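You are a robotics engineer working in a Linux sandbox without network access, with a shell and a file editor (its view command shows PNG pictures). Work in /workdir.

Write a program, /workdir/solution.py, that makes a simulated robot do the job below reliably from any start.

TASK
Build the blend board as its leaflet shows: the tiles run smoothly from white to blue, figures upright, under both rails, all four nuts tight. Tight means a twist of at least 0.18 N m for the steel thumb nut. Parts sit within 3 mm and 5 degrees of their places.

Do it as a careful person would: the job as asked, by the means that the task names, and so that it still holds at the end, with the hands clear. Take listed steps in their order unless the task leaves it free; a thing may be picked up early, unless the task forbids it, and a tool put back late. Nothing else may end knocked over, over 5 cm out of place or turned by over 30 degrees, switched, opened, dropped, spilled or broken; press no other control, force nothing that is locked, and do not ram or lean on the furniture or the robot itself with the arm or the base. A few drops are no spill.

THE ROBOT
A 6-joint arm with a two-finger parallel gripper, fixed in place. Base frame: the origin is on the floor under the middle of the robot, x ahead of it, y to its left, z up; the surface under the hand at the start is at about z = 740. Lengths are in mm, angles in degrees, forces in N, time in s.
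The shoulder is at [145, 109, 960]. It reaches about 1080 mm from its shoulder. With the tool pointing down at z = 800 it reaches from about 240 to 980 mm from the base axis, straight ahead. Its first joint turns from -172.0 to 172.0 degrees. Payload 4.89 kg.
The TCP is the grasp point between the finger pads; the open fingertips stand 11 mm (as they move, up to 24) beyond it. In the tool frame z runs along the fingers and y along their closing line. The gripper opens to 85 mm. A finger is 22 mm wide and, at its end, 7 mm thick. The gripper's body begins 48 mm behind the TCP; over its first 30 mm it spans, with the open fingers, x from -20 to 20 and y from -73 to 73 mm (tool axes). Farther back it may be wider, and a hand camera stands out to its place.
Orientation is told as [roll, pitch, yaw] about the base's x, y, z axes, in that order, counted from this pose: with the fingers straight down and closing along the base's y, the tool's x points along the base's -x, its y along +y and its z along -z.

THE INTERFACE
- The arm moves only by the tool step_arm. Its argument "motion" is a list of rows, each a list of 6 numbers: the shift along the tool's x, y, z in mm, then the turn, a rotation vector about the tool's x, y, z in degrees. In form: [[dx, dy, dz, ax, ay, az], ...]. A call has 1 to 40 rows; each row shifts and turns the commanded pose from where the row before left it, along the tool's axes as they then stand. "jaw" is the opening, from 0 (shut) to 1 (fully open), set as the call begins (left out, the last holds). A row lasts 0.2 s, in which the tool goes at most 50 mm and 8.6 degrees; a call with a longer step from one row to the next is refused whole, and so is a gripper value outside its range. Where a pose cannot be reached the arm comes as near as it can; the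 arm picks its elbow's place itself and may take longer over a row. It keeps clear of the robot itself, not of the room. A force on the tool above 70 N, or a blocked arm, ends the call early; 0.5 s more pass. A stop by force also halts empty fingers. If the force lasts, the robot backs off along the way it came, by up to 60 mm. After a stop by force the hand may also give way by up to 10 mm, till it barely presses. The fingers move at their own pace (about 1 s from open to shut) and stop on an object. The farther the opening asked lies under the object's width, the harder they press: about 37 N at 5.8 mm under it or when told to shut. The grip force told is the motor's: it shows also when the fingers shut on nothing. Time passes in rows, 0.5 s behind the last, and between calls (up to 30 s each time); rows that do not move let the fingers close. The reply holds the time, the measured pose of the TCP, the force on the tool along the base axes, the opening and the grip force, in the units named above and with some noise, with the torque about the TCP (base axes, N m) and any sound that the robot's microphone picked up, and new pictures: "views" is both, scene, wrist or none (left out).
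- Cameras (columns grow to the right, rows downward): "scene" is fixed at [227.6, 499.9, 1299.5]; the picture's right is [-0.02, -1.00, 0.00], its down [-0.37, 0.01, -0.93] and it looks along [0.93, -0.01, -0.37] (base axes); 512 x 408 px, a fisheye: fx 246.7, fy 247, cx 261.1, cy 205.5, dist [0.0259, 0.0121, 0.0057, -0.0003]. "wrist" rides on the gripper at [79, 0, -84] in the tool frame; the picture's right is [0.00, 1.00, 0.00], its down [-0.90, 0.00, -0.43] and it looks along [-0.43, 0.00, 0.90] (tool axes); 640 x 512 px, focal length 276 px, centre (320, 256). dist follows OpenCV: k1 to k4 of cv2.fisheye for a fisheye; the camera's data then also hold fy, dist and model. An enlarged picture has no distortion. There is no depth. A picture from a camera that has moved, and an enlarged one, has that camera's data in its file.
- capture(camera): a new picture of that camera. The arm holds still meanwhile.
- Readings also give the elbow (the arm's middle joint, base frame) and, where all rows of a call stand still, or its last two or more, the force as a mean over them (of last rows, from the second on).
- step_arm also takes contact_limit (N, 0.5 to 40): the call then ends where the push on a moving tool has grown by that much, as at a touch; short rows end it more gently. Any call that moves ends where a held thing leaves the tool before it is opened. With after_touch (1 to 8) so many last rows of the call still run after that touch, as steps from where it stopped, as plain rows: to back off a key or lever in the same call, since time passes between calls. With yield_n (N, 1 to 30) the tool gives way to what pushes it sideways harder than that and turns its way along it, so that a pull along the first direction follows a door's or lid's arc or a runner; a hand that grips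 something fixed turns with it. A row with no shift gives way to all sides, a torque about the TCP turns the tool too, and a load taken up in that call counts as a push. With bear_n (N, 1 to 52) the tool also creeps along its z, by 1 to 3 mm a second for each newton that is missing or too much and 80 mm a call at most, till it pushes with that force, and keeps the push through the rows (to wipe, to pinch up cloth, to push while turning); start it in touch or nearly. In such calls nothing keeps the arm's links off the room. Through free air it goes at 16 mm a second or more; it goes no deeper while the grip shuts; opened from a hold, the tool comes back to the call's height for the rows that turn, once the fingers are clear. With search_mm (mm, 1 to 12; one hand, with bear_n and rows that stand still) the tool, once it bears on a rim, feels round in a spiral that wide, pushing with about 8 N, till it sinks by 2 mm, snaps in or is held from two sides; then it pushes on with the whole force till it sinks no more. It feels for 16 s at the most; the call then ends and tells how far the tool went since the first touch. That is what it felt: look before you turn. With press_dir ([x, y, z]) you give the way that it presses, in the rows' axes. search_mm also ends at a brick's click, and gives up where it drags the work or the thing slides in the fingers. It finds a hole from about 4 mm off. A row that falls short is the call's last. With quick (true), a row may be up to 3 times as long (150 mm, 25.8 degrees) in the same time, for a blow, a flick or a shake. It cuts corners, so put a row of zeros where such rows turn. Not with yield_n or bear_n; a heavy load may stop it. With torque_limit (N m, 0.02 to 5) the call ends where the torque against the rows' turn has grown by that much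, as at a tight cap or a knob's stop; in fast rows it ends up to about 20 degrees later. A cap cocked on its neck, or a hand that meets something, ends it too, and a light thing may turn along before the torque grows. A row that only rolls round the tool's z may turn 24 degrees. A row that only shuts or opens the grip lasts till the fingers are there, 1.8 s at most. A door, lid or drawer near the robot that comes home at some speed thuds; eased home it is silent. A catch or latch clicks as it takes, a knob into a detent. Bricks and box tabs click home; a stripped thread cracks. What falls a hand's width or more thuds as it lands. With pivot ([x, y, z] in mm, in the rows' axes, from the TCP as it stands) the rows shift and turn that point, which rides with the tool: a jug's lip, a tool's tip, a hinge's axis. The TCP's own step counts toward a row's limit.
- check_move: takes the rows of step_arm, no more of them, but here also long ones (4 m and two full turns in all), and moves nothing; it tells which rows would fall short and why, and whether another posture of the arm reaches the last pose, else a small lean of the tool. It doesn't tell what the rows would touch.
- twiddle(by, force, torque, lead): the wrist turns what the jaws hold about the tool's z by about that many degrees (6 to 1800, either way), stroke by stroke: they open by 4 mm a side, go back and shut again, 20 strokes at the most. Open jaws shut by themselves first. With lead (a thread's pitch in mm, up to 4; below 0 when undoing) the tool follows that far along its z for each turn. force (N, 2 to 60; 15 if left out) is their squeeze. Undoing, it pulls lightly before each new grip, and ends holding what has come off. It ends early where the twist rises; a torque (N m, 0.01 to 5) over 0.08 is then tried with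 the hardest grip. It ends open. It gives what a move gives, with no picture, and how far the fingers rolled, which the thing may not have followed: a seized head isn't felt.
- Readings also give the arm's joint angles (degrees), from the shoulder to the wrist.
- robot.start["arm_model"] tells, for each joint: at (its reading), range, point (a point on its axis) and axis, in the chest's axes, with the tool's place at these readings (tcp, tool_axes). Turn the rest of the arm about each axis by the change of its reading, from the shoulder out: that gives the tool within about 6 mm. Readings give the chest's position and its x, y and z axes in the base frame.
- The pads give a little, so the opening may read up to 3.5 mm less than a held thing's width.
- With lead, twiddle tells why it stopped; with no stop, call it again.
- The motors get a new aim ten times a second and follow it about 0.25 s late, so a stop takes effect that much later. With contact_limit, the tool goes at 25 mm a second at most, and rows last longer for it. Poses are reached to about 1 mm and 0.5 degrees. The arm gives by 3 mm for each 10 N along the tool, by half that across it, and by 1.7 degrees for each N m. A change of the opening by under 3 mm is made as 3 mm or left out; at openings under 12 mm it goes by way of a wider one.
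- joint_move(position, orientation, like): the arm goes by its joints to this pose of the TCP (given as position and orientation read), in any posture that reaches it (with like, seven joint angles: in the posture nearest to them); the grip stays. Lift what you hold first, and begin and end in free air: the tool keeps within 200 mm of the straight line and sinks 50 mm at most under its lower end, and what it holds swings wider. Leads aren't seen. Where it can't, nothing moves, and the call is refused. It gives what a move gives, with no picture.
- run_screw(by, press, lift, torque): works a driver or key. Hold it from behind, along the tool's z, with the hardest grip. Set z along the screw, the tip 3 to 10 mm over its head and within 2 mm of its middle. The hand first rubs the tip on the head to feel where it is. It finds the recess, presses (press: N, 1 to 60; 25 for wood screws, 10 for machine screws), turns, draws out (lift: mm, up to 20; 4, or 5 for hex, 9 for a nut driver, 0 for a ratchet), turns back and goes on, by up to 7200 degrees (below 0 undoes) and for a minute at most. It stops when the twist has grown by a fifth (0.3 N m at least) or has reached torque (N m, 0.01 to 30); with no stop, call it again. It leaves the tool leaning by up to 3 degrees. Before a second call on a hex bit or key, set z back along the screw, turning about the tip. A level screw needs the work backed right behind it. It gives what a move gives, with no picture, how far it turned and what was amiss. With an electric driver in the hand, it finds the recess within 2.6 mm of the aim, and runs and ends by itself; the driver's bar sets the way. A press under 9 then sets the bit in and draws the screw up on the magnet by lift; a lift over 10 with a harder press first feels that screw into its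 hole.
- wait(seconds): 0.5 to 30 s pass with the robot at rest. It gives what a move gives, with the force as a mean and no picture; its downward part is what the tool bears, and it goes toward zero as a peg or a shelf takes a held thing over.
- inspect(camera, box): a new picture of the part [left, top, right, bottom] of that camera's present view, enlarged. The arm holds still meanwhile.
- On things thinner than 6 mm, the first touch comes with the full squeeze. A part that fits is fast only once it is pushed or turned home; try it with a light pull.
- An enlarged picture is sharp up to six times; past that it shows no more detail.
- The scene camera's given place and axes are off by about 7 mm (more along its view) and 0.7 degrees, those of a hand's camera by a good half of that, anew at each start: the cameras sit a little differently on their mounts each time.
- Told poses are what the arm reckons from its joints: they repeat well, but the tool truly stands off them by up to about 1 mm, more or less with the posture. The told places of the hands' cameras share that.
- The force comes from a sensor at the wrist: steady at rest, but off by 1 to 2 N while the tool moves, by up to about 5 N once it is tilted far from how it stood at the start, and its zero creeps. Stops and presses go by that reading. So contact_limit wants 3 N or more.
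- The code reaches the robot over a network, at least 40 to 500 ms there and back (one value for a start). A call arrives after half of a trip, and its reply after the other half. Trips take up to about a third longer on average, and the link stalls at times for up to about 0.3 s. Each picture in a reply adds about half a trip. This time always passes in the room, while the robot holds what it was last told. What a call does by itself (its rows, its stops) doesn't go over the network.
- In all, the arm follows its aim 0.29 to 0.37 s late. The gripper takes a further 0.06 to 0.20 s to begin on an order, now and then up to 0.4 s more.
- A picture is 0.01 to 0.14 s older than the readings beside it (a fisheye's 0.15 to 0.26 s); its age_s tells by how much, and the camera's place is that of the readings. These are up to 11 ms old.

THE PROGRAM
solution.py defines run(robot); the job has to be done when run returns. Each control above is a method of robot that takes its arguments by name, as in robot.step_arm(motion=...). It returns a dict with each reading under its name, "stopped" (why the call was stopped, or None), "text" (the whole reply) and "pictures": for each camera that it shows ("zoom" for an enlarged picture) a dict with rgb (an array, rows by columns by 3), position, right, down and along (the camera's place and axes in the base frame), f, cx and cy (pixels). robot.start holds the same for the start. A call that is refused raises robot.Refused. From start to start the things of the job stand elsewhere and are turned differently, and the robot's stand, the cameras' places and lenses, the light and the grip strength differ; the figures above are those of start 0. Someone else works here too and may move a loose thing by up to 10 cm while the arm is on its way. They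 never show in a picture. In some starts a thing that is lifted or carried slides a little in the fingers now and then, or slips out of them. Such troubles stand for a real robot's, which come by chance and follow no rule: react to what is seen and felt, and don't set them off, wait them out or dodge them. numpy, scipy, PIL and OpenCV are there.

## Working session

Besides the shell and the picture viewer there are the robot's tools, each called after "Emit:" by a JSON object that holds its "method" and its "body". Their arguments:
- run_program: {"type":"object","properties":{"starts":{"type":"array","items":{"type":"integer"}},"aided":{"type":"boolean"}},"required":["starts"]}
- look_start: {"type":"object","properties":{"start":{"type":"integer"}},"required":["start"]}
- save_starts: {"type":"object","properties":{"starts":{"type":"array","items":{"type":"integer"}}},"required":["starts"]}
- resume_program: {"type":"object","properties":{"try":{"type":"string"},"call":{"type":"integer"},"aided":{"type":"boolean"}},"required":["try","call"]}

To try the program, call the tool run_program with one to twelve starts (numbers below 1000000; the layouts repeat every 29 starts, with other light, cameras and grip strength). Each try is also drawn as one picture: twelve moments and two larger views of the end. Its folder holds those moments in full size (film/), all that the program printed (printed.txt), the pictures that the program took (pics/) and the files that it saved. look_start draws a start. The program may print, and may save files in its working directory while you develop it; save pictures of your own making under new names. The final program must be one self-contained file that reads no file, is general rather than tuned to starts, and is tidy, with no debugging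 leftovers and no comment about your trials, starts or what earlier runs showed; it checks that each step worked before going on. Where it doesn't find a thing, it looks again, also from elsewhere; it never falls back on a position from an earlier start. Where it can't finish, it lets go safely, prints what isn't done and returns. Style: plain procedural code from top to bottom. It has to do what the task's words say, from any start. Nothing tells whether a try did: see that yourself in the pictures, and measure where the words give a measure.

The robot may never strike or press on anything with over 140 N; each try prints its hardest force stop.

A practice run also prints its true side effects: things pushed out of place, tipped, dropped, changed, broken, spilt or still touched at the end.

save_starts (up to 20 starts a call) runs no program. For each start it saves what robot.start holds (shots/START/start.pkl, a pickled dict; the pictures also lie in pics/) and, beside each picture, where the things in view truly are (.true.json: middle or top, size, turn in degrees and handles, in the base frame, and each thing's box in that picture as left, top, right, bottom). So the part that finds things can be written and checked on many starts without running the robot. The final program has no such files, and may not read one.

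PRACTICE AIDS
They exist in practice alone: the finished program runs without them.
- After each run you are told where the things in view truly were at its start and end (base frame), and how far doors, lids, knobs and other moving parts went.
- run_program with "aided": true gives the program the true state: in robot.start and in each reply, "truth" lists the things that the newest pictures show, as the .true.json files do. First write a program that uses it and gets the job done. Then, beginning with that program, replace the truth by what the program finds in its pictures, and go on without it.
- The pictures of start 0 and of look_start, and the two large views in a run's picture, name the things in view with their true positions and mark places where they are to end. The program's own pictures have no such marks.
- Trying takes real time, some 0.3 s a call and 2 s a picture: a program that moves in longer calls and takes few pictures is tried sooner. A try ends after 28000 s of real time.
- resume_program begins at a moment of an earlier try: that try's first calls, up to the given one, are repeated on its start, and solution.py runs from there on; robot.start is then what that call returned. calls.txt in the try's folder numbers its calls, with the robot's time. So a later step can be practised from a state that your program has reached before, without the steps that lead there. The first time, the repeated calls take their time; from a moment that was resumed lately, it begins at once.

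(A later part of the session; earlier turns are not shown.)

```bash
cd /workdir && ls . src dev runs && cat dev/build.sh && cat src/a_head.py src/b_geom.py src/c_arm.py && wc -l src/*
```

```text
.:
__pycache__
dev
pics
runs
shots
solution.py
src
start0

dev:
build.sh
cal1.py
common.py
lay.py
lib.py
m1.py
m2.py
m3.py
mont.py
r_collect.py
r_exp.py
t1.py
t2.py
t3.py
t4.py
t5.py
t6.py
t7.py
vis.py

runs:
002_start1
004_start0
005_start2
006_start0
006_start1
006_start14
007_start3
007_start7
008_start2

src:
a_head.py
a_head2.py
b_geom.py
c_arm.py
d_see.py
e_parts.py
f_survey.py
#!/bin/bash
# usage: build.sh [dev tail file]
cd /workdir; cat src/*.py > solution.py; for f in "$@"; do echo >> solution.py; cat $f >> solution.py; done; python3 -m py_compile solution.py
"""Builds the blend board: seven tiles from white to blue, two rails over them, four tight nuts.

Poses are 4 x 4 matrices in the base frame (mm). The hand's pose has z up when the fingers point
down, y along their closing line and the camera on its -x side. A part's pose lies in the middle
of its top face. The board's lies in the middle of its row of pockets, with x from WHITE to BLUE.
"""
from types import SimpleNamespace

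import cv2
import numpy as np
from scipy import ndimage
from scipy.optimize import least_squares
from scipy.spatial.transform import Rotation

# ---------------------------------------------------------------- the kit

TABLE_Z = 740.0
BOARD_THICKNESS = 22.0
POCKET_PITCH = 47.0
RIB_HEIGHT = 4.5
STUD_X, STUD_Y, STUD_HEIGHT = 182.0, 36.0, 42.0
THREAD_PITCH = 1.0
SIZE = {"tile": (44.0, 54.0, 18.0), "rail": (396.0, 26.0, 10.0), "nut": (26.0, 26.0, 15.0)}

# The print along the board's front edge: bars (left, right, bottom, top) and outlines.
LETTERING_Y = -61.0
LETTER_BARS = [
    (-148.9, -146.5, -5.25, 5.25), (-142.3, -139.9, -5.25, 5.25), (-147, -142, -0.9, 1.0),
    (-138.1, -135.6, -5.25, 5.25), (-131.5, -128.9, -5.25, 5.25), (-134.8, -125.5, 3.45, 5.25),
    (-124.8, -122.2, -5.25, 5.25), (-123, -116.1, 3.45, 5.25), (-123, -116.7, -0.9, 0.95),
    (-123, -115.9, -5.25, -3.45), (-98.0, 91, -0.8, 0.8),
    (121.4, 123.7, -4.95, 4.95), (123, 128, 3.3, 4.95), (123, 128, -0.7, 1.0),
    (123, 128.4, -4.95, -3.3), (131.8, 134.1, -4.95, 4.95), (133, 139.3, -4.95, -3.25),
    (140.5, 142.8, -2.5, 4.95), (146.8, 149.1, -2.5, 4.95), (150.9, 153.2, -4.95, 4.95),
    (152, 158.9, 3.25, 4.95), (152, 158.5, -0.85, 0.9), (152, 159.1, -4.95, -3.25)]
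LETTER_OUTLINES = [
    [(-161.6, -5.25), (-158.9, -5.25), (-157.05, 2.6), (-155.3, -5.25), (-152.5, -5.25),
     (-149.8, 5.25), (-152.2, 5.25), (-154.0, -3.0), (-155.8, 5.25), (-158.4, 5.25),
     (-160.15, -3.0), (-161.9, 5.25), (-164.3, 5.25)],
    [(89.9, -4.8), (102.3, 0), (89.9, 4.8)],
    [(128, -4.9), (129.9, -3.8), (130.5, -2.1), (129.9, -0.6), (128.3, 0.3), (129.8, 2.4),
     (129.2, 4.2), (127.5, 4.9), (127.5, 0.3), (128.1, -2.1)],
    [(140.6, -2.3), (141.9, -4.3), (144.8, -5.1), (147.7, -4.3), (149.0, -2.3), (146.7, -2.3),
     (144.8, -3.4), (142.9, -2.3)]]


# ---------------------------------------------------------------- poses

def pose_at(x=0.0, y=0.0, z=0.0, rx=0.0, ry=0.0, rz=0.0):
    """The pose with this place and this rotation vector (degrees)."""
    pose = np.eye(4)
    pose[:3, :3] = Rotation.from_rotvec([rx, ry, rz], degrees=True).as_matrix()
    pose[:3, 3] = x, y, z
    return pose


def parts_of(pose):
    return np.r_[pose[:3, 3], Rotation.from_matrix(pose[:3, :3]).as_rotvec(degrees=True)]


def seen_from(frame, pose):
    return np.linalg.inv(frame) @ pose


def to_base(pose, points):
    return np.asarray(points, float) @ pose[:3, :3].T + pose[:3, 3]


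def to_local(pose, points):
    return (np.asarray(points, float) - pose[:3, 3]) @ pose[:3, :3]


def raised(pose, by):
    return pose_at(z=by) @ pose


def wrapped(angle):
    return (angle + 180.0) % 360.0 - 180.0


def heading(vector):
    return np.degrees(np.arctan2(vector[1], vector[0]))


def lean_and_yaw(pose):
    """Splits a pose's turn into a lean (a level rotation vector) and a yaw about its own z."""
    axis = np.cross([0, 0, 1], pose[:3, 2])
    size = np.linalg.norm(axis)
    lean = axis / max(size, 1e-9) * np.degrees(np.arctan2(size, pose[2, 2]))
    return lean, heading(Rotation.from_rotvec(-lean, degrees=True).apply(pose[:3, 0]))


def lean_of(pose):
    return np.linalg.norm(lean_and_yaw(pose)[0])


def levelled(pose):
    return pose_at(*pose[:3, 3], rz=lean_and_yaw(pose)[1])


def distance(a, b):
    """The level distance between two poses."""
    return np.linalg.norm(a[:2, 3] - b[:2, 3])


# ---------------------------------------------------------------- the arm

def arm_measures(start):
    """The arm's lengths, from the model that the robot gives."""
    model = start["arm_model"]
    point, axis = np.array(model["point"], float), np.array(model["axis"], float)
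    flat = point - np.outer(point @ axis[1], axis[1])
    tcp = np.array(model["tcp"], float)
    return SimpleNamespace(
        shoulder=point[0] + start["chest position"],
        offset=(tcp - point[0]) @ axis[1],
        span=np.linalg.norm(flat[3] - flat[1]) + np.linalg.norm(flat[4] - flat[3]),
        wrist=abs((tcp - point[4]) @ axis[5]),
        hand=abs((tcp - point[5]) @ axis[6]))


def posture(job, hand):
    """For a pose of the hand: the arm's heading, the last joint's angle and the reach to spare."""
    arm = job.arm
    wrist = to_base(hand, [0, 0, arm.hand]) - arm.shoulder
    radius = max(np.linalg.norm(wrist[:2]), abs(arm.offset))
    turn = np.arctan2(wrist[1], wrist[0]) - np.arcsin(arm.offset / radius)
    across = np.array([-np.sin(turn), np.cos(turn), 0])
    outward = np.cross(across, hand[:3, 2])
    stretch = wrist - arm.wrist * outward / np.linalg.norm(outward) - arm.offset * across
    roll = heading([across @ hand[:3, 1], -across @ hand[:3, 0]])
    return np.degrees(turn), roll, arm.span - np.linalg.norm(stretch)


def reachable(job, hand, spare=6.0):
    _, roll, left = posture(job, hand)
    near = np.linalg.norm(hand[:2, 3] - job.arm.shoulder[:2])
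    return abs(roll) < 171 and left > spare and near > 270


def note(job, reply):
    """Keeps the readings of a reply."""
    job.hand = pose_at(*reply["position"])
    job.hand[:3, :3] = Rotation.from_euler("xyz", reply["orientation"], degrees=True).as_matrix()
    job.width = reply["grip_width"]
    job.force = np.array(reply["force"], float)
    return reply


def step(job, rows, opening=None, **options):
    """Runs rows that are given in the hand's axes, in as many calls as they take."""
    if opening is not None:
        options["jaw"] = float(np.clip(opening / 85.0, 0, 1))
    motion = (np.array(rows, float) * [-1, 1, -1, -1, 1, -1]).tolist()
    for first in range(0, len(motion), 40):
        reply = note(job, job.robot.step_arm(motion=motion[first:first + 40], **options))
        if reply["stopped"]:
            break
    return reply


def still(count):
    return [np.zeros(6)] * count


def rows_between(job, start, end, pace):
    """Rows along a straight line, turning the way that the last joint's range allows."""
    ends = []
    for pose in (start, end):
        lean, yaw = lean_and_yaw(pose)
        turn, roll, _ = posture(job, pose)
        ends.append(np.r_[pose[:3, 3], lean, turn - roll + wrapped(yaw - turn + roll)])
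    change = ends[1] - ends[0]
    count = int(np.ceil(max(np.linalg.norm(change[:3]) / pace, np.linalg.norm(change[3:]) / 7.5, 1)))
    shares = np.cumsum([0.3, 0.7] + [1] * (count - 2) + [0.7, 0.3] if count > 1 else [1]) / count
    rows, last = [], start
    for share in shares:
        between = ends[0] + share * change
        pose = pose_at(*between[:6]) @ pose_at(rz=between[6])
        rows.append(parts_of(seen_from(last, pose)))
        last = pose
    return rows


def move(job, *poses, pace=40.0, rest=0, **options):
    """Takes the hand through these poses."""
    rows = []
    for start, end in zip((job.hand,) + poses, poses):
        rows += rows_between(job, start, end, pace)
    return step(job, rows + still(rest), **options)
   44 src/a_head.py
   39 src/a_head2.py
   59 src/b_geom.py
   87 src/c_arm.py
  205 src/d_see.py
  112 src/e_parts.py
   65 src/f_survey.py
  611 total
```

```bash
cd /workdir && cat src/d_see.py src/e_parts.py src/f_survey.py
```

```text
# ---------------------------------------------------------------- pictures

def as_view(picture, mount):
    """A picture with its camera's told pose and the pose corrected for the mount's error."""
    told = pose_at(*picture["position"])
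    axes = np.column_stack([picture["right"], picture["down"], picture["along"]])
    told[:3, :3] = Rotation.from_matrix(axes).as_matrix()
    return SimpleNamespace(rgb=np.asarray(picture["rgb"], np.float32), told=told, camera=told @ mount,
                           f=picture["f"], centre=np.array([picture["cx"], picture["cy"]]) - 0.5)


def pixels_of(view, points):
    local = to_local(view.camera, points)
    return view.centre + view.f * local[..., :2] / np.maximum(local[..., 2:], 1.0)


def colours_at(view, points):
    """The colours at a 2D array of points; NaN outside the picture."""
    pixels = np.clip(pixels_of(view, points), -9, 9999).astype(np.float32)
    return cv2.remap(view.rgb, pixels[..., 0], pixels[..., 1], cv2.INTER_LINEAR,
                     borderMode=cv2.BORDER_CONSTANT, borderValue=(np.nan,) * 3)


def grid(length, width, cell):
    """Points of a level rectangle about the origin; columns run along x and rows along y."""
    xs, ys = (cell * np.arange(-round(side / 2 / cell), round(side / 2 / cell) + 1)
              for side in (length, width))
    return np.dstack([*np.meshgrid(xs, ys), np.zeros((len(ys), len(xs)))])


def look(job):
    job.wide = as_view(job.robot.capture(camera="wrist")["pictures"]["wrist"], job.mount)
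    return job.wide


def look_closely(job, points):
    """An enlarged picture of the part of the hand camera's view that holds these points."""
    aim = SimpleNamespace(camera=job.hand @ job.camera @ job.mount, f=job.wide.f, centre=job.wide.centre)
    full = np.array(job.wide.rgb.shape[1::-1])
    pixels = np.clip(pixels_of(aim, points), 0, full)
    low, high = pixels.min(0), pixels.max(0)
    size = full * np.clip(((high - low) / full).max(), 0.17, 0.95)
    corner = np.clip((low + high - size) / 2, 0, full - size)
    reply = job.robot.inspect(camera="wrist", box=[int(v) for v in np.r_[corner, corner + size]])
    return as_view(reply["pictures"]["zoom"], job.mount)


def around(pose, length, width):
    return to_base(pose, [[x * length / 2, y * width / 2, 0] for x in (-1, 1) for y in (-1, 1)])


# ---------------------------------------------------------------- fitting outlines

def outline_edges(corners, spacing, inset):
    """Points on the sides of an anticlockwise outline, as rows of place and outward normal."""
    edges = []
    for a, b in zip(np.array(corners, float), np.roll(corners, -1, 0)):
        length = np.linalg.norm(b - a)
        way = (b - a) / length
        count = max(int((length - 2 * inset) / spacing), 1)
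        for along in length / 2 + spacing * (np.arange(count) - (count - 1) / 2):
            edges.append([*(a + along * way), 0, way[1], -way[0], 0])
    return np.array(edges)


def box_corners(left, right, bottom, top):
    return [(left, bottom), (right, bottom), (right, top), (left, top)]


def circle_edges(radius, count, x=0.0, inward=False):
    angles = np.arange(count) * 2 * np.pi / count
    out = np.column_stack([np.cos(angles), np.sin(angles), np.zeros(count)])
    return np.hstack([out * radius + [x, 0, 0], -out if inward else out])


def trace(view, pose, edges, tint, span):
    """Finds within span mm of each edge where the tint falls most steeply along its normal.

    Without a tint, any change of colour counts. Gives the edges found and their rays in the camera.
    """
    pixel = np.linalg.norm(view.camera[:3, 3] - to_base(pose, edges[:, :3]), axis=1).min() / view.f
    offsets = np.linspace(-1, 1, 2 * int(span / pixel * 2 + 5) + 1) * (span + 2 * pixel)
    pitch = offsets[1] - offsets[0]
    lines = edges[:, None, :3] + offsets[:, None] * edges[:, None, 3:]
    aside = np.cross(edges[:, None, 3:], [0, 0, 0.3])
    colours = np.mean([colours_at(view, to_base(pose, lines + k * aside)) for k in (-1, 0, 1)], 0)
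    inside = np.isfinite(colours).all((1, 2))
    edges = edges[inside]
    slope = ndimage.gaussian_filter1d(colours[inside], max(0.6 * pixel, 0.12) / pitch, axis=1, order=1)
    fall = (np.linalg.norm(slope, axis=2) if tint is None else -slope @ tint) * pixel / pitch
    best = (fall * (1 - 0.5 * (offsets / offsets[-1]) ** 2))[:, 2:-2].argmax(1) + 2
    before, peak, after = (fall[np.arange(len(best)), best + k] for k in (-1, 0, 1))
    between = (before - after) / np.minimum(2 * (before - 2 * peak + after), -1e-6)
    found = (peak > max(1.5, 0.15 * np.percentile(np.r_[peak, 0], 80))) & (abs(between) < 1)
    points = edges[:, :3] + (offsets[best] + between * pitch)[:, None] * edges[:, 3:]
    rays = to_local(view.camera, to_base(pose, points))
    return SimpleNamespace(edges=edges[found], rays=rays[found], in_view=len(edges), pixel=pixel)


def misses(traced, camera, pose):
    """How far each traced ray passes outside its edge, in mm."""
    eye = seen_from(pose, camera)
    rays = traced.rays @ eye[:3, :3].T
    hits = eye[:3, 3] + rays * ((traced.edges[:, 2] - eye[2, 3]) / rays[:, 2])[:, None]
    return ((hits - traced.edges[:, :3]) * traced.edges[:, 3:]).sum(1)


def fit(view, guess, edges, tint, spans, freedom):
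    """Moves a pose till its edges lie on the picture's. Gives it and the edges that agree.

    freedom tells how far the guess may be off in each of its six parts (mm, degrees).
    """
    freedom, change = np.array(freedom, float), np.zeros(6)
    for span in spans:
        traced = trace(view, guess @ pose_at(*change * freedom), edges, tint, span)
        if len(traced.edges) < 12:
            return guess, edges[:0]
        scale = max(0.15 * span, 0.3 * traced.pixel, 0.1)

        def errors(trial):
            miss = misses(traced, view.camera, guess @ pose_at(*trial * freedom)) / scale
            return np.r_[0.5 * np.sign(miss) * np.sqrt(np.log1p(miss ** 2)), trial]

        change = least_squares(errors, change, max_nfev=25).x
    pose = guess @ pose_at(*change * freedom)
    agree = abs(misses(traced, view.camera, pose)) < max(0.4, 0.8 * traced.pixel)
    return pose, traced.edges[agree]


# ---------------------------------------------------------------- the board

GREY = np.array([0.3, 0.5, 0.2])


def lettering_image(cell):
    """The board's print as it would appear on grid(340, 16, cell) about its middle line."""
    rows, columns = grid(340, 16, cell).shape[:2]
    fine = np.zeros((rows * 8, columns * 8), np.uint8)
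    for outline in [box_corners(*bar) for bar in LETTER_BARS] + LETTER_OUTLINES:
        corners = (np.array(outline) / cell + [columns / 2, rows / 2]) * 8 - 0.5
        cv2.fillPoly(fine, [np.round(corners).astype(np.int32)], 255)
    return cv2.resize(fine, (columns, rows), interpolation=cv2.INTER_AREA).astype(np.float32)


def lettering_edges():
    outlines = [box_corners(*bar) for bar in LETTER_BARS] + LETTER_OUTLINES[:2]
    edges = np.vstack([outline_edges(outline, 0.7, 0.5) for outline in outlines])
    image = lettering_image(0.25)
    for gap in (0.5, 1.2):
        cells = (edges[:, :2] + gap * edges[:, 3:5]) / 0.25 + np.array(image.shape[::-1]) // 2
        edges = edges[image[tuple(np.round(cells).astype(int).T[::-1])] < 30]
    on_shaft = abs(edges[:, 0]) < 89
    edges = edges[~on_shaft | (np.arange(len(edges)) % 3 == 0)]
    return edges + [0, LETTERING_Y, 0, 0, 0, 0]


LETTERING_EDGES = lettering_edges()


def match_lettering(view, guess, reach, turns, cell):
    """Seeks the board's print within reach mm of a guess. Gives the likeness and the board's pose."""
    template = cv2.GaussianBlur(lettering_image(cell), (0, 0), 1.0)
    points = grid(340 + 2 * reach, 16 + 2 * reach, cell)
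    best = (-1.0, guess)
    for turn in turns:
        strip = guess @ pose_at(y=LETTERING_Y, rz=turn)
        grey = colours_at(view, to_base(strip, points)) @ GREY
        grey = np.nan_to_num(grey, nan=255).astype(np.float32)
        thin = cv2.morphologyEx(grey, cv2.MORPH_TOPHAT, np.ones((int(7 / cell) * 2 + 1,) * 2))
        likeness = cv2.matchTemplate(cv2.GaussianBlur(thin, (0, 0), 1.0), template, cv2.TM_CCOEFF_NORMED)
        strength = cv2.matchTemplate(thin, template / template.sum(), cv2.TM_CCORR)
        _, score, _, (column, row) = cv2.minMaxLoc(likeness * (strength > 8))
        if score > best[0]:
            middle = points[row + template.shape[0] // 2, column + template.shape[1] // 2]
            best = (score, strip @ pose_at(*middle) @ pose_at(y=-LETTERING_Y))
    return best


def fit_board(view, guess, height_doubt):
    return fit(view, guess, LETTERING_EDGES, GREY, (2.0, 1.0, 0.6), (5, 5, height_doubt, 0, 0, 2))


def solve_mount(views, board):
    """The error of the camera's mount and the board's pose that suit all these views at once."""
    traces = []
    for view in views:
        matches = [match_lettering(view, raised(board, z), 16, (-1, 0, 1), 1.0) for z in range(-12, 13, 2)]
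        pose, agreeing = fit_board(view, max(matches, key=lambda match: match[0])[1], 5)
        if len(agreeing) > 150:
            traces.append((view, trace(view, pose, agreeing, GREY, 0.5)))

    def errors(trial):
        mount, pose = pose_at(*trial[:6]), board @ pose_at(*trial[6:])
        return np.concatenate([misses(traced, view.told @ mount, pose) for view, traced in traces])

    def weighed(trial):
        height = board[2, 3] + trial[8] - TABLE_Z - BOARD_THICKNESS
        return np.r_[errors(trial), 1.0 * height, 100 * trial[9], 10 * trial[10]]

    if len(traces) < 5:
        return None
    best = least_squares(weighed, np.zeros(12)).x
    return pose_at(*best[:6]), board @ pose_at(*best[6:]), np.sqrt(np.mean(errors(best) ** 2))


# ---------------------------------------------------------------- the loose parts

BLUE = np.array([-0.6, 0.0, 1.0])
WOOD = np.array([1.0, 0.0, -1.2])
STEEL = np.array([0.0, 0.3, 0.7])
TILE_EDGES = outline_edges(box_corners(-21.6, 21.6, -26.7, 26.7), 1.0, 3.0) - [0, 0, 0.4, 0, 0, 0]
RAIL_EDGES = outline_edges(box_corners(-198, 198, -13, 13), 2.0, 2.0)
RAIL_HOLES = np.vstack([circle_edges(3.5, 30, x, inward=True) for x in (-STUD_X, STUD_X)])
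NUT_HOLE = circle_edges(3.31, 48, inward=True)
NUT_RIM = circle_edges(12.0, 72)
FIGURES = {figure: np.unpackbits(np.frombuffer(bytes.fromhex(dots), np.uint8)).reshape(28, 64)[::-1]
           for figure, dots in FIGURE_DOTS.items()}
ON_TABLE = (5, 5, 0, 0, 0, 5)


def slopes_of(colours):
    """How steeply the colours' logarithms change along x and y, as complex numbers."""
    logs = np.log(colours + 20)
    along, across = (ndimage.gaussian_filter(logs, (0.9, 0.9, 0), order=order)
                     for order in ((0, 1, 0), (1, 0, 0)))
    return np.nan_to_num(along + 1j * across)


def agreement(field, edges, cell, turn=0.0, power=1):
    """For each place, how well a field of directions runs against the normals of these edges."""
    spin = np.exp(1j * np.radians(turn))
    places = (edges[:, 0] + 1j * edges[:, 1]) * spin / cell
    half = int(abs(places).max()) + 1
    kernel = np.zeros((2 * half + 1,) * 2, complex)
    index = (np.round(places.imag).astype(int) + half, np.round(places.real).astype(int) + half)
    np.add.at(kernel, index, (-(edges[:, 3] + 1j * edges[:, 4]) * spin) ** power / len(edges))
    return sum(cv2.filter2D(part(field).astype(np.float32), -1, part(kernel).astype(np.float32),
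                            borderType=cv2.BORDER_CONSTANT) for part in (np.real, np.imag))


def peaks_of(scores, least, apart):
    tops = np.argwhere((scores == ndimage.maximum_filter(scores, int(2 * apart))) & (scores > least))
    return sorted(map(tuple, tops), key=lambda top: -scores[top])


def tile_guesses(colours, cell):
    slope = slopes_of(colours) @ BLUE
    turns = np.arange(0, 180, 4)
    scores = np.array([agreement(slope / (abs(slope) + 0.01), TILE_EDGES, cell, turn) for turn in turns])
    return [(top, turns[scores[:, top[0], top[1]].argmax()], scores.max(0)[top])
            for top in peaks_of(scores.max(0), 0.42, 20 / cell)]


def nut_guesses(colours, cell):
    slopes = slopes_of(colours)
    slope = slopes @ STEEL
    hole = agreement(slope / (abs(slope) + 0.03), NUT_HOLE, cell)
    lines = (slopes ** 2).sum(2) / ((abs(slopes) ** 2).sum(2) + 0.02 ** 2)
    scores = np.minimum(hole, agreement(lines, NUT_RIM, cell, power=2))
    return [(top, 0.0, scores[top]) for top in peaks_of(scores, 0.38, 10 / cell)]


def rail_guesses(colours, cell):
    logs = np.log(ndimage.gaussian_filter(colours, (1, 1, 0)) + 10)
    warmth = np.nan_to_num(logs[..., 0] - (logs[..., 1] + logs[..., 2]) / 2, nan=-1)
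    size = int(45 / cell)
    warmer = cv2.morphologyEx(warmth, cv2.MORPH_TOPHAT, cv2.getStructuringElement(cv2.MORPH_ELLIPSE, (size, size)))
    usual = np.median(warmth[warmth > -1]) if (warmth > -1).any() else 0.0
    wood = ndimage.binary_opening((warmer > 0.12) & (warmth > usual + 0.12), iterations=int(6 / cell))
    labels, count = ndimage.label(wood)
    guesses = []
    for label in range(1, count + 1):
        (column, row), sides, turn = cv2.minAreaRect(np.argwhere(labels == label)[:, ::-1].astype(np.float32))
        if abs(max(sides) * cell - 400) < 30 and 18 < min(sides) * cell < 44:
            guesses.append(((round(row), round(column)), turn + 90 * (sides[1] > sides[0]), 1.0))
    return guesses


def guesses_in(view, kind, area, length, width, cell):
    """Rough poses of things that look like this kind of part, on a level area at their top's height."""
    points = grid(length, width, cell)
    finder = {"tile": tile_guesses, "nut": nut_guesses, "rail": rail_guesses}[kind]
    return [(area @ pose_at(*points[top], rz=turn), score)
            for top, turn, score in finder(colours_at(view, to_base(area, points)), cell)]


def read_figure(view, pose):
    """Gives the likeness of the best figure, that figure, and the pose in which it stands upright."""
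    readings = []
    for turn in (0, 180):
        upright = pose @ pose_at(rz=turn)
        red = colours_at(view, to_base(upright, grid(24, 13, FIGURE_CELL) + [0, 2, 0.7]))[..., 0]
        red = cv2.GaussianBlur(np.log(np.nan_to_num(red) + 10), (0, 0), 0.8)
        for figure, dots in FIGURES.items():
            ink = cv2.morphologyEx(red, cv2.MORPH_TOPHAT if figure > 50 else cv2.MORPH_BLACKHAT, np.ones((11, 11)))
            template = cv2.GaussianBlur(dots.astype(np.float32), (0, 0), 1.0)
            readings.append((cv2.matchTemplate(ink, template, cv2.TM_CCOEFF_NORMED).max(), figure, upright))
    return max(readings, key=lambda reading: reading[0])


def examine(view, kind, guess, freedom=ON_TABLE):
    """The part at a guessed pose with its exact pose, or None if the picture shows no such part there."""
    figure = None
    if kind == "tile":
        pose, agreeing = fit(view, guess, TILE_EDGES, BLUE, (3.0, 1.5, 0.8), freedom)
        likeness, figure, pose = read_figure(view, pose)
        good = likeness > 0.78 and len(agreeing) > 0.4 * len(TILE_EDGES)
    elif kind == "nut":
        pose, agreeing = fit(view, guess, NUT_HOLE, STEEL, (2.0, 0.8, 0.4), freedom[:5] + (0,))
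        good = len(agreeing) > 0.7 * len(NUT_HOLE)
    else:
        pose, _ = fit(view, guess, RAIL_EDGES, WOOD, (8.0, 3.0), freedom)
        pose, agreeing = fit(view, pose, RAIL_HOLES, GREY, (4.0, 2.0, 1.0), (5, 5, 2, 0, 0, 1))
        good = len(agreeing) > 0.7 * len(RAIL_HOLES)
    return SimpleNamespace(kind=kind, pose=pose, figure=figure) if good else None


# ---------------------------------------------------------------- looking round

def new_job(robot):
    job = SimpleNamespace(robot=robot, arm=arm_measures(robot.start), mount=np.eye(4), board=None,
                          loose=[], done=set())
    note(job, robot.start)
    job.wide = as_view(robot.start["pictures"]["wrist"], job.mount)
    job.camera = seen_from(job.hand, job.wide.told)
    return job


def vantage(job, point, aside=0.0):
    """A high pose from which the camera sees this point clear of the fingers."""
    outward = heading(point - job.arm.shoulder) + aside
    for lean in (10, 0, 18, 26, 34, -10, 42):
        hand = pose_at(rz=outward) @ pose_at(ry=-lean)
        eye = to_base(pose_at(point[0], point[1], TABLE_Z, rz=outward),
                      [-400 * np.tan(np.radians(lean + 8)), 0, 400])
        hand[:3, 3] = eye - to_base(hand, job.camera[:3, 3])
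        if reachable(job, hand, spare=20):
            return hand
    return None


def look_from_above(job, point, aside=0.0):
    hand = vantage(job, np.asarray(point, float), aside)
    if hand is None:
        return None
    move(job, hand, rest=2, opening=85)
    return look(job)


def find_board(job):
    """Looks over the table till the board's print shows."""
    for aside in (0, 25, -25):
        for way in (0, -30, 30, -60, 60):
            middle = pose_at(*job.arm.shoulder[:2], TABLE_Z + BOARD_THICKNESS, rz=way) @ pose_at(x=700)
            view = look_from_above(job, middle[:3, 3], aside)
            _, board = match_lettering(view, middle, 330, range(0, 360, 2), 2.5)
            likeness, board = match_lettering(view, board, 12, np.arange(-2, 2.1, 0.5), 1.5)
            if likeness > 0.7:
                job.board = board
                return True
    return False


def calibrate(job):
    """Finds how the camera truly sits on the hand, by seeing the board's print from all sides."""
    places = [(0, -110, 150, 25, 0, 90), (0, 10, 150, 0, 0, 90), (-60, -10, 120, 0, 22, 60),
              (-80, -30, 80, 0, 0, 0), (0, -100, 140, 0, 0, -50), (-20, -30, 110, 0, 0, 0),
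              (60, -10, 120, 0, -22, 120), (80, -30, 80, 0, 0, 180), (0, -100, 140, 0, 0, 230),
              (20, -30, 110, 0, 0, 180)]
    views = [job.wide]
    for *place, yaw in places:
        hand = job.board @ pose_at(*place) @ pose_at(rz=yaw)
        if reachable(job, hand):
            move(job, hand, rest=3)
            views.append(look(job))
    solved = solve_mount(views, job.board)
    if solved is None or solved[2] > 0.6:
        return False
    job.mount, job.board = solved[0], levelled(solved[1])
    return True
```

```bash
cd /workdir && cat dev/r_exp.py dev/lib.py dev/mont.py; cut -c1-200 src/a_head2.py; ls runs/008_start2 runs/008_start2/*/ | head -80
```

```text
def tip(w): return np.sqrt(57**2-(w/2-5)**2)-33.1
def P(*a): print(*[np.round(x,2) if isinstance(x,(np.ndarray,float)) else x for x in a])
def pick(job,kind,t):
    L,W,H=SIZE[kind];p=pose_at(*t['centre'][:2],job.board[2,3]-22.5+H,rz=t['yaw'])
    z=-H+{'tile':6.5,'rail':2,'nut':4.5}[kind]+tip(W)
    g=min([pose_at(z=z,rz=a) for a in (0,180)],key=lambda g:abs(posture(job,p@g)[1]))
    move(job,raised(job.hand,60),raised(p@g,110),opening=85)
    if kind=='rail':
        move(job,raised(p@g@pose_at(x=-50),170),rest=3);part=examine(look(job),kind,p)
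    else:
        move(job,raised(p@g,40),rest=3);part=examine(look_closely(job,around(p,L+25,W+25)),kind,p)
    p=part.pose;h=p@g
    move(job,raised(h,22),opening=W+10,rest=2);move(job,h,pace=5,contact_limit=6);step(job,still(5),opening=W-8)
    grip=seen_from(job.hand,p);P('picked',kind,part.figure,job.width,parts_of(grip))
    move(job,raised(h,100),pace=25)
    return part,grip
def creep(job,h):
    for i in range(4):
        e=parts_of(seen_from(job.hand,h))
        if np.hypot(*e[:2])<.2 and abs(e[5])<.12: break
        move(job,raised(h,3),h,rest=1)
def run(robot):
    job=new_job(robot)
    T=robot.start['truth']
    find_board(job); calibrate(job)
    def rel(goal,grip): return parts_of(seen_from(goal,job.hand@grip))
    for kind,name,place,above,offs in (('tile','canvas tile',(0,0,17.5),8,((0,0),(.7,0),(-.7,0),(1.2,0),(-1.2,0),(2,0),(0,.8),(0,-.8),(0,1.5))),
            ('rail','clamp rail',(0,36,27.5),27,((0,0),(.7,0),(-.7,0),(1.4,0),(-1.4,0),(0,.8),(0,-.8),(0,1.5),(0,-1.5),(2.2,0))),
            ('nut','steel thumb nut',(182,36,56.5),3,((0,0),(.7,0),(-.7,0),(1.4,0),(-1.4,0),(0,.8),(0,-.8),(2.2,0)))):
        t=[t for t in T if t['name']==name][0]
        part,grip=pick(job,kind,t);W=SIZE[kind][1]
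        local=pose_at(*place)
        local=min([local@pose_at(rz=a) for a in ((0,) if kind=='tile' else (0,180) if kind=='rail' else range(0,360,10))],key=lambda l:abs(posture(job,job.board@l@np.linalg.inv(grip))[1]-(posture(job,job.hand)[1] if kind=='rail' else -20)))
        h=job.board@local@np.linalg.inv(grip)
        move(job,raised(h,60),raised(job.board@pose_at(y=-20-place[1])@local@np.linalg.inv(grip),above+12),rest=3,pace=25)
        b,a=fit_board(look(job),job.board,.5);P('board',parts_of(seen_from(job.board,b)),len(a));job.board=b
        goal=b@pose_at(*place)
        for dx,dy in offs:
            h=levelled(b@pose_at(dx,dy)@local@np.linalg.inv(grip))
            move(job,raised(h,above+3),raised(h,above),rest=1);creep(job,raised(h,above));e=rel(goal,grip)
            r=move(job,raised(h,-8),pace=2,contact_limit=5)
            P(kind,(dx,dy),e[[0,1,5]],'->',rel(goal,grip)[:3],job.force)
            move(job,raised(h,above))
        h=levelled(b@pose_at(2,1.5)@local@np.linalg.inv(grip))
        move(job,raised(h,above+3),raised(h,above-2),rest=1)
        r=step(job,still(3),bear_n=8,search_mm=4);P('search',rel(goal,grip),job.force,r['stopped'],r['text'][:400])
        if kind!='nut':
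            step(job,still(3),opening=W+8);move(job,raised(job.hand,50),rest=3)
            b,a=fit_board(look(job),job.board,.5);P('board',parts_of(seen_from(job.board,b)),len(a));job.board=b
    look_closely(job,around(job.hand@grip,50,50))
    for i in range(6):
        r=note(job,robot.twiddle(by=1800 if i else 360,lead=1,torque=.3,force=15));P(rel(goal,grip)[:3],r['text'].replace('\n','; '));print({k:v for k,v in r.items() if k not in('text','truth')} if i==0 else '')
        look_closely(job,around(job.hand@grip,50,50))
        if r['stopped']:break
    move(job,raised(job.hand,80))
import glob,json,sys,time
from PIL import Image, ImageDraw
for _f in sorted(glob.glob('/workdir/src/*.py')): exec(compile(open(_f).read(),_f,'exec'))
np.set_printoptions(precision=2,suppress=True,linewidth=190)
def loadpic(path):
    j=json.load(open(path.replace('.png','.json'))); j={k:(np.array(v,float) if isinstance(v,list) else v) for k,v in j.items()}
    j['rgb']=np.array(Image.open(path).convert('RGB')); return j
def V(path,mount=np.eye(4)):
    v=as_view(loadpic(path),mount); v.name=path.split('/')[-1]; return v
def draw(view,pts,col=(255,0,0),im=None,s=1):
    if im is None: im=cv2.resize(view.rgb.astype(np.uint8),None,fx=s,fy=s,interpolation=cv2.INTER_CUBIC)
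    for u,v in (pixels_of(view,pts).reshape(-1,2)+.5)*s-.5:
        if 0<=u<im.shape[1]-1 and 0<=v<im.shape[0]-1: cv2.circle(im,(int(round(u)),int(round(v))),1,col,-1)
    return im
def sheet(ims,cols,path='/tmp/a.png',s=1):
    ims=[np.nan_to_num(i).clip(0,255).astype(np.uint8) for i in ims]
    ims=[np.dstack([i]*3) if i.ndim==2 else i for i in ims]
    if s!=1: ims=[cv2.resize(i,None,fx=s,fy=s,interpolation=cv2.INTER_AREA if s<1 else cv2.INTER_CUBIC) for i in ims]
    h=max(i.shape[0] for i in ims);w=max(i.shape[1] for i in ims)
    W=np.zeros((h*((len(ims)+cols-1)//cols),w*cols,3),np.uint8)
    for k,i in enumerate(ims): W[h*(k//cols):h*(k//cols)+i.shape[0],w*(k%cols):w*(k%cols)+i.shape[1]]=i
    Image.fromarray(W).save(path)
def truth(s):
    T={}
    for c in ['scene','wrist']:
        for t in json.load(open(f'/workdir/shots/{s%29}/pics/000_{c}.true.json'))['things']: T[(t['name'],tuple(t['centre']))]=t
    return list(T.values())
import sys
from PIL import Image, ImageDraw
# usage: mont.py out cols scale rot files...
out,cols,scale,rot=sys.argv[1],int(sys.argv[2]),float(sys.argv[3]),int(sys.argv[4])
fs=sys.argv[5:]
ims=[Image.open(f).convert('RGB').rotate(rot,expand=True) for f in fs]
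ims=[i.resize((int(i.width*scale),int(i.height*scale)),Image.LANCZOS) for i in ims]
w=max(i.width for i in ims);h=max(i.height for i in ims)
W=Image.new('RGB',(w*cols,h*((len(ims)+cols-1)//cols)))
for k,(i,f) in enumerate(zip(ims,fs)):
    ImageDraw.Draw(i).text((3,3),'/'.join(f.split('/')[-3::2]),fill=(255,0,0))
    W.paste(i,(w*(k%cols),h*(k//cols)))
W.save(out)

# The tiles' figures from white to blue, as 64 x 28 dots of 0.3 mm: 16 hex digits a row, top row first.
FIGURE_CELL = 0.3
FIGURE_DOTS = {
    5: "0000000000000000000000000000000000fffe07f800e00000fffe0ffc00e00000fffe0e1c01c00000f0001e1e038000"
       "00f0001c0e03800000f0001c0e07000000f0001c0e0e000000f0001c0e0e000000f0c01c0e1c000000f7f81c0e387800"
       "00fffc1c1e39fe0000fffe0e1c73ff0001f87f0f3ce3878000c01f07f8e7838000001f03f1c7838000000f0003870380"
       "00000f000387038000000f000707038000000f000f07038001f01f000e07838001f03f001c07838000fefe003c038700"
       "007ffc003803ef00003ff8007001fe00000fe000600078000000000000000000",
    20: "000000000000000000000000000000000000000000000000000000000000000003fc03f807e00e000ffe07fc0e701c00"
        "0f1e0f1e0c3018001e0f0e0f1c3830001e0f0e071c387000000f1e071c386000000f1e071c38e000001f1e071c39c700"
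        "001e1e079c319fc0007c1e070e7339c000f81e0787e738e001f01e0703c630e003e01e07000e306007c01e07001c3060"
        "0f800e07001830601f000e0f003830e01e000f0e007038e01fff07fe006039c01fff03fc00e01fc0000000e000000700"
        "0000000000000000000000000000000000000000000000000000000000000000",
    35: "000000000000000000000000000000000000000000000000000000000000000001fc07ff83f0070003ff07ff87f80e00"
        "078f07ff86180c000f0787000e1c1c000e0787000e1c3800000787000e1c3000000787000e1c70000007077e0e1c6000"
        "007e07ff0e1ccfe0007c0fcf8639cee0007e0707c7f99c70000f0003c3e3187000078003c007183000038003c0061830"
        "06038003c00c18300e038f03c01c18300f078f078018187007ff87ff80301c7003ff03fe00700fe000f800f8006007c0"
        "0000000000000000000000000000000000000000000000000000000000000000",
    50: "000000000000000000000000000000000000000000000000000000000000000007ff00fc03e0070007ff83fe07f80e00"
        "07ff03ff06180c00070007870e181c00070007078e1c180007000f038e1c30000f000f038e1c70000f7e0f038e1c6000"
        "0fff0f038e18cfc00fdf8f038619cfe00f078f03c7f99c7000038f0383e318700003cf03800718300003cf0380061830"
        "0003cf03800c18300e038707801c18700f0787870018187007ff03ff00301c7007fe01fe00700fe001fc00f8006007c0"
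        "0000000000000000000000000000000000000000000000000000000000000000",
    65: "000000000000000000000000000000000000000000000000000000000000000000fe07ff83f0070003ff07ff87f80e00"
        "07ff87ff8f3c1e00078787800e1c1c000f0207800e1c38000f000f800e1c78000f000f800e1c70000f3c0fff0e1cf380"
        "0fff0fff8e1cefe00fff8fff8f3dfff00fcf8f87c7fbdc700f07c003c3f79c700f07c003c0873c780f03c003c00e3c78"
        "0f03c003c00e3c780f87cf07c01c3c78078f8f87c03c1c7007ff87ff80381ef003ff07ff00700fe000fe01fe007007c0"
        "0000000000000000000000000000000000000000000000000000000000000000",
    80: "000000000000000000000000000000000000000000000000000000000000000003fe01fe03f0070007ff03ff07f80e00"
        "0fff87ff0f3c1e000f87878f8e1c1c000f078f878e1c38000f078f07ce1c78000f078f07ce1c70000f8f8f03ce1ce380"
        "07ff0f03ce1defe003fe0f03cf3ddff007ff0f03c7fb9c700f878f03c3f3bc700f07cf03c0873c701f03cf07c00e3c78"
        "1f03cf07800e3c781f07cf87801c3c700f07c78f80381c700fff87ff00381cf007ff03fe00701fe003fe01fc00f00fc0"
        "0000000000000000000000000000000000000000000000000000000000000000",
    95: "000000000000000000000000000000000000000000000000003000000000000003fe07ff83f0070007ff07ff87f80f00"
        "0fff07ff8f3c0e000f8f87800f1c1c000f0787800e1c3c000f07c7800e1c38001f07cf980e1c70000f07cfff0e1cf380"
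        "0f87cfff8f1cefe00fcfcfffcf3dfff00fffcf87c7ffde7007ffc003c3ff9c7801f7c003e0e73c780007c003e00f3c78"
        "0007c003c00e3c780f078f07c01c3c780f8f8f87c03c1c7807ff0fff80381ef007fe07ff00701ff003fc01fe00700fe0"
        "0000000000000000000000000000000000000000000000000000000000000000"}
runs/008_start2:
calls.txt
film
film.png
pics
printed.txt
solution.py

runs/008_start2/film/:
00_0s.png
01_28s.png
02_59s.png
03_75s.png
04_98s.png
05_124s.png
06_174s.png
07_218s.png
08_274s.png
09_324s.png
10_430s.png
11_656s.png

runs/008_start2/pics/:
000_scene.json
000_scene.png
000_wrist.json
000_wrist.png
002_wrist.json
002_wrist.png
005_wrist.json
005_wrist.png
007_wrist.json
007_wrist.png
010_wrist.json
010_wrist.png
012_wrist.json
012_wrist.png
015_wrist.json
015_wrist.png
017_wrist.json
017_wrist.png
020_wrist.json
020_wrist.png
022_wrist.json
022_wrist.png
025_wrist.json
025_wrist.png
027_wrist.json
027_wrist.png
031_zoom.json
031_zoom.png
039_wrist.json
039_wrist.png
121_wrist.json
121_wrist.png
125_wrist.json
125_wrist.png
132_wrist.json
132_wrist.png
212_wrist.json
212_wrist.png
216_zoom.json
216_zoom.png
223_wrist.json
223_wrist.png
276_zoom.json
276_zoom.png
279_zoom.json
279_zoom.png
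282_zoom.json
282_zoom.png
285_zoom.json
285_zoom.png
288_zoom.json
288_zoom.png
290_zoom.json
290_zoom.png
```

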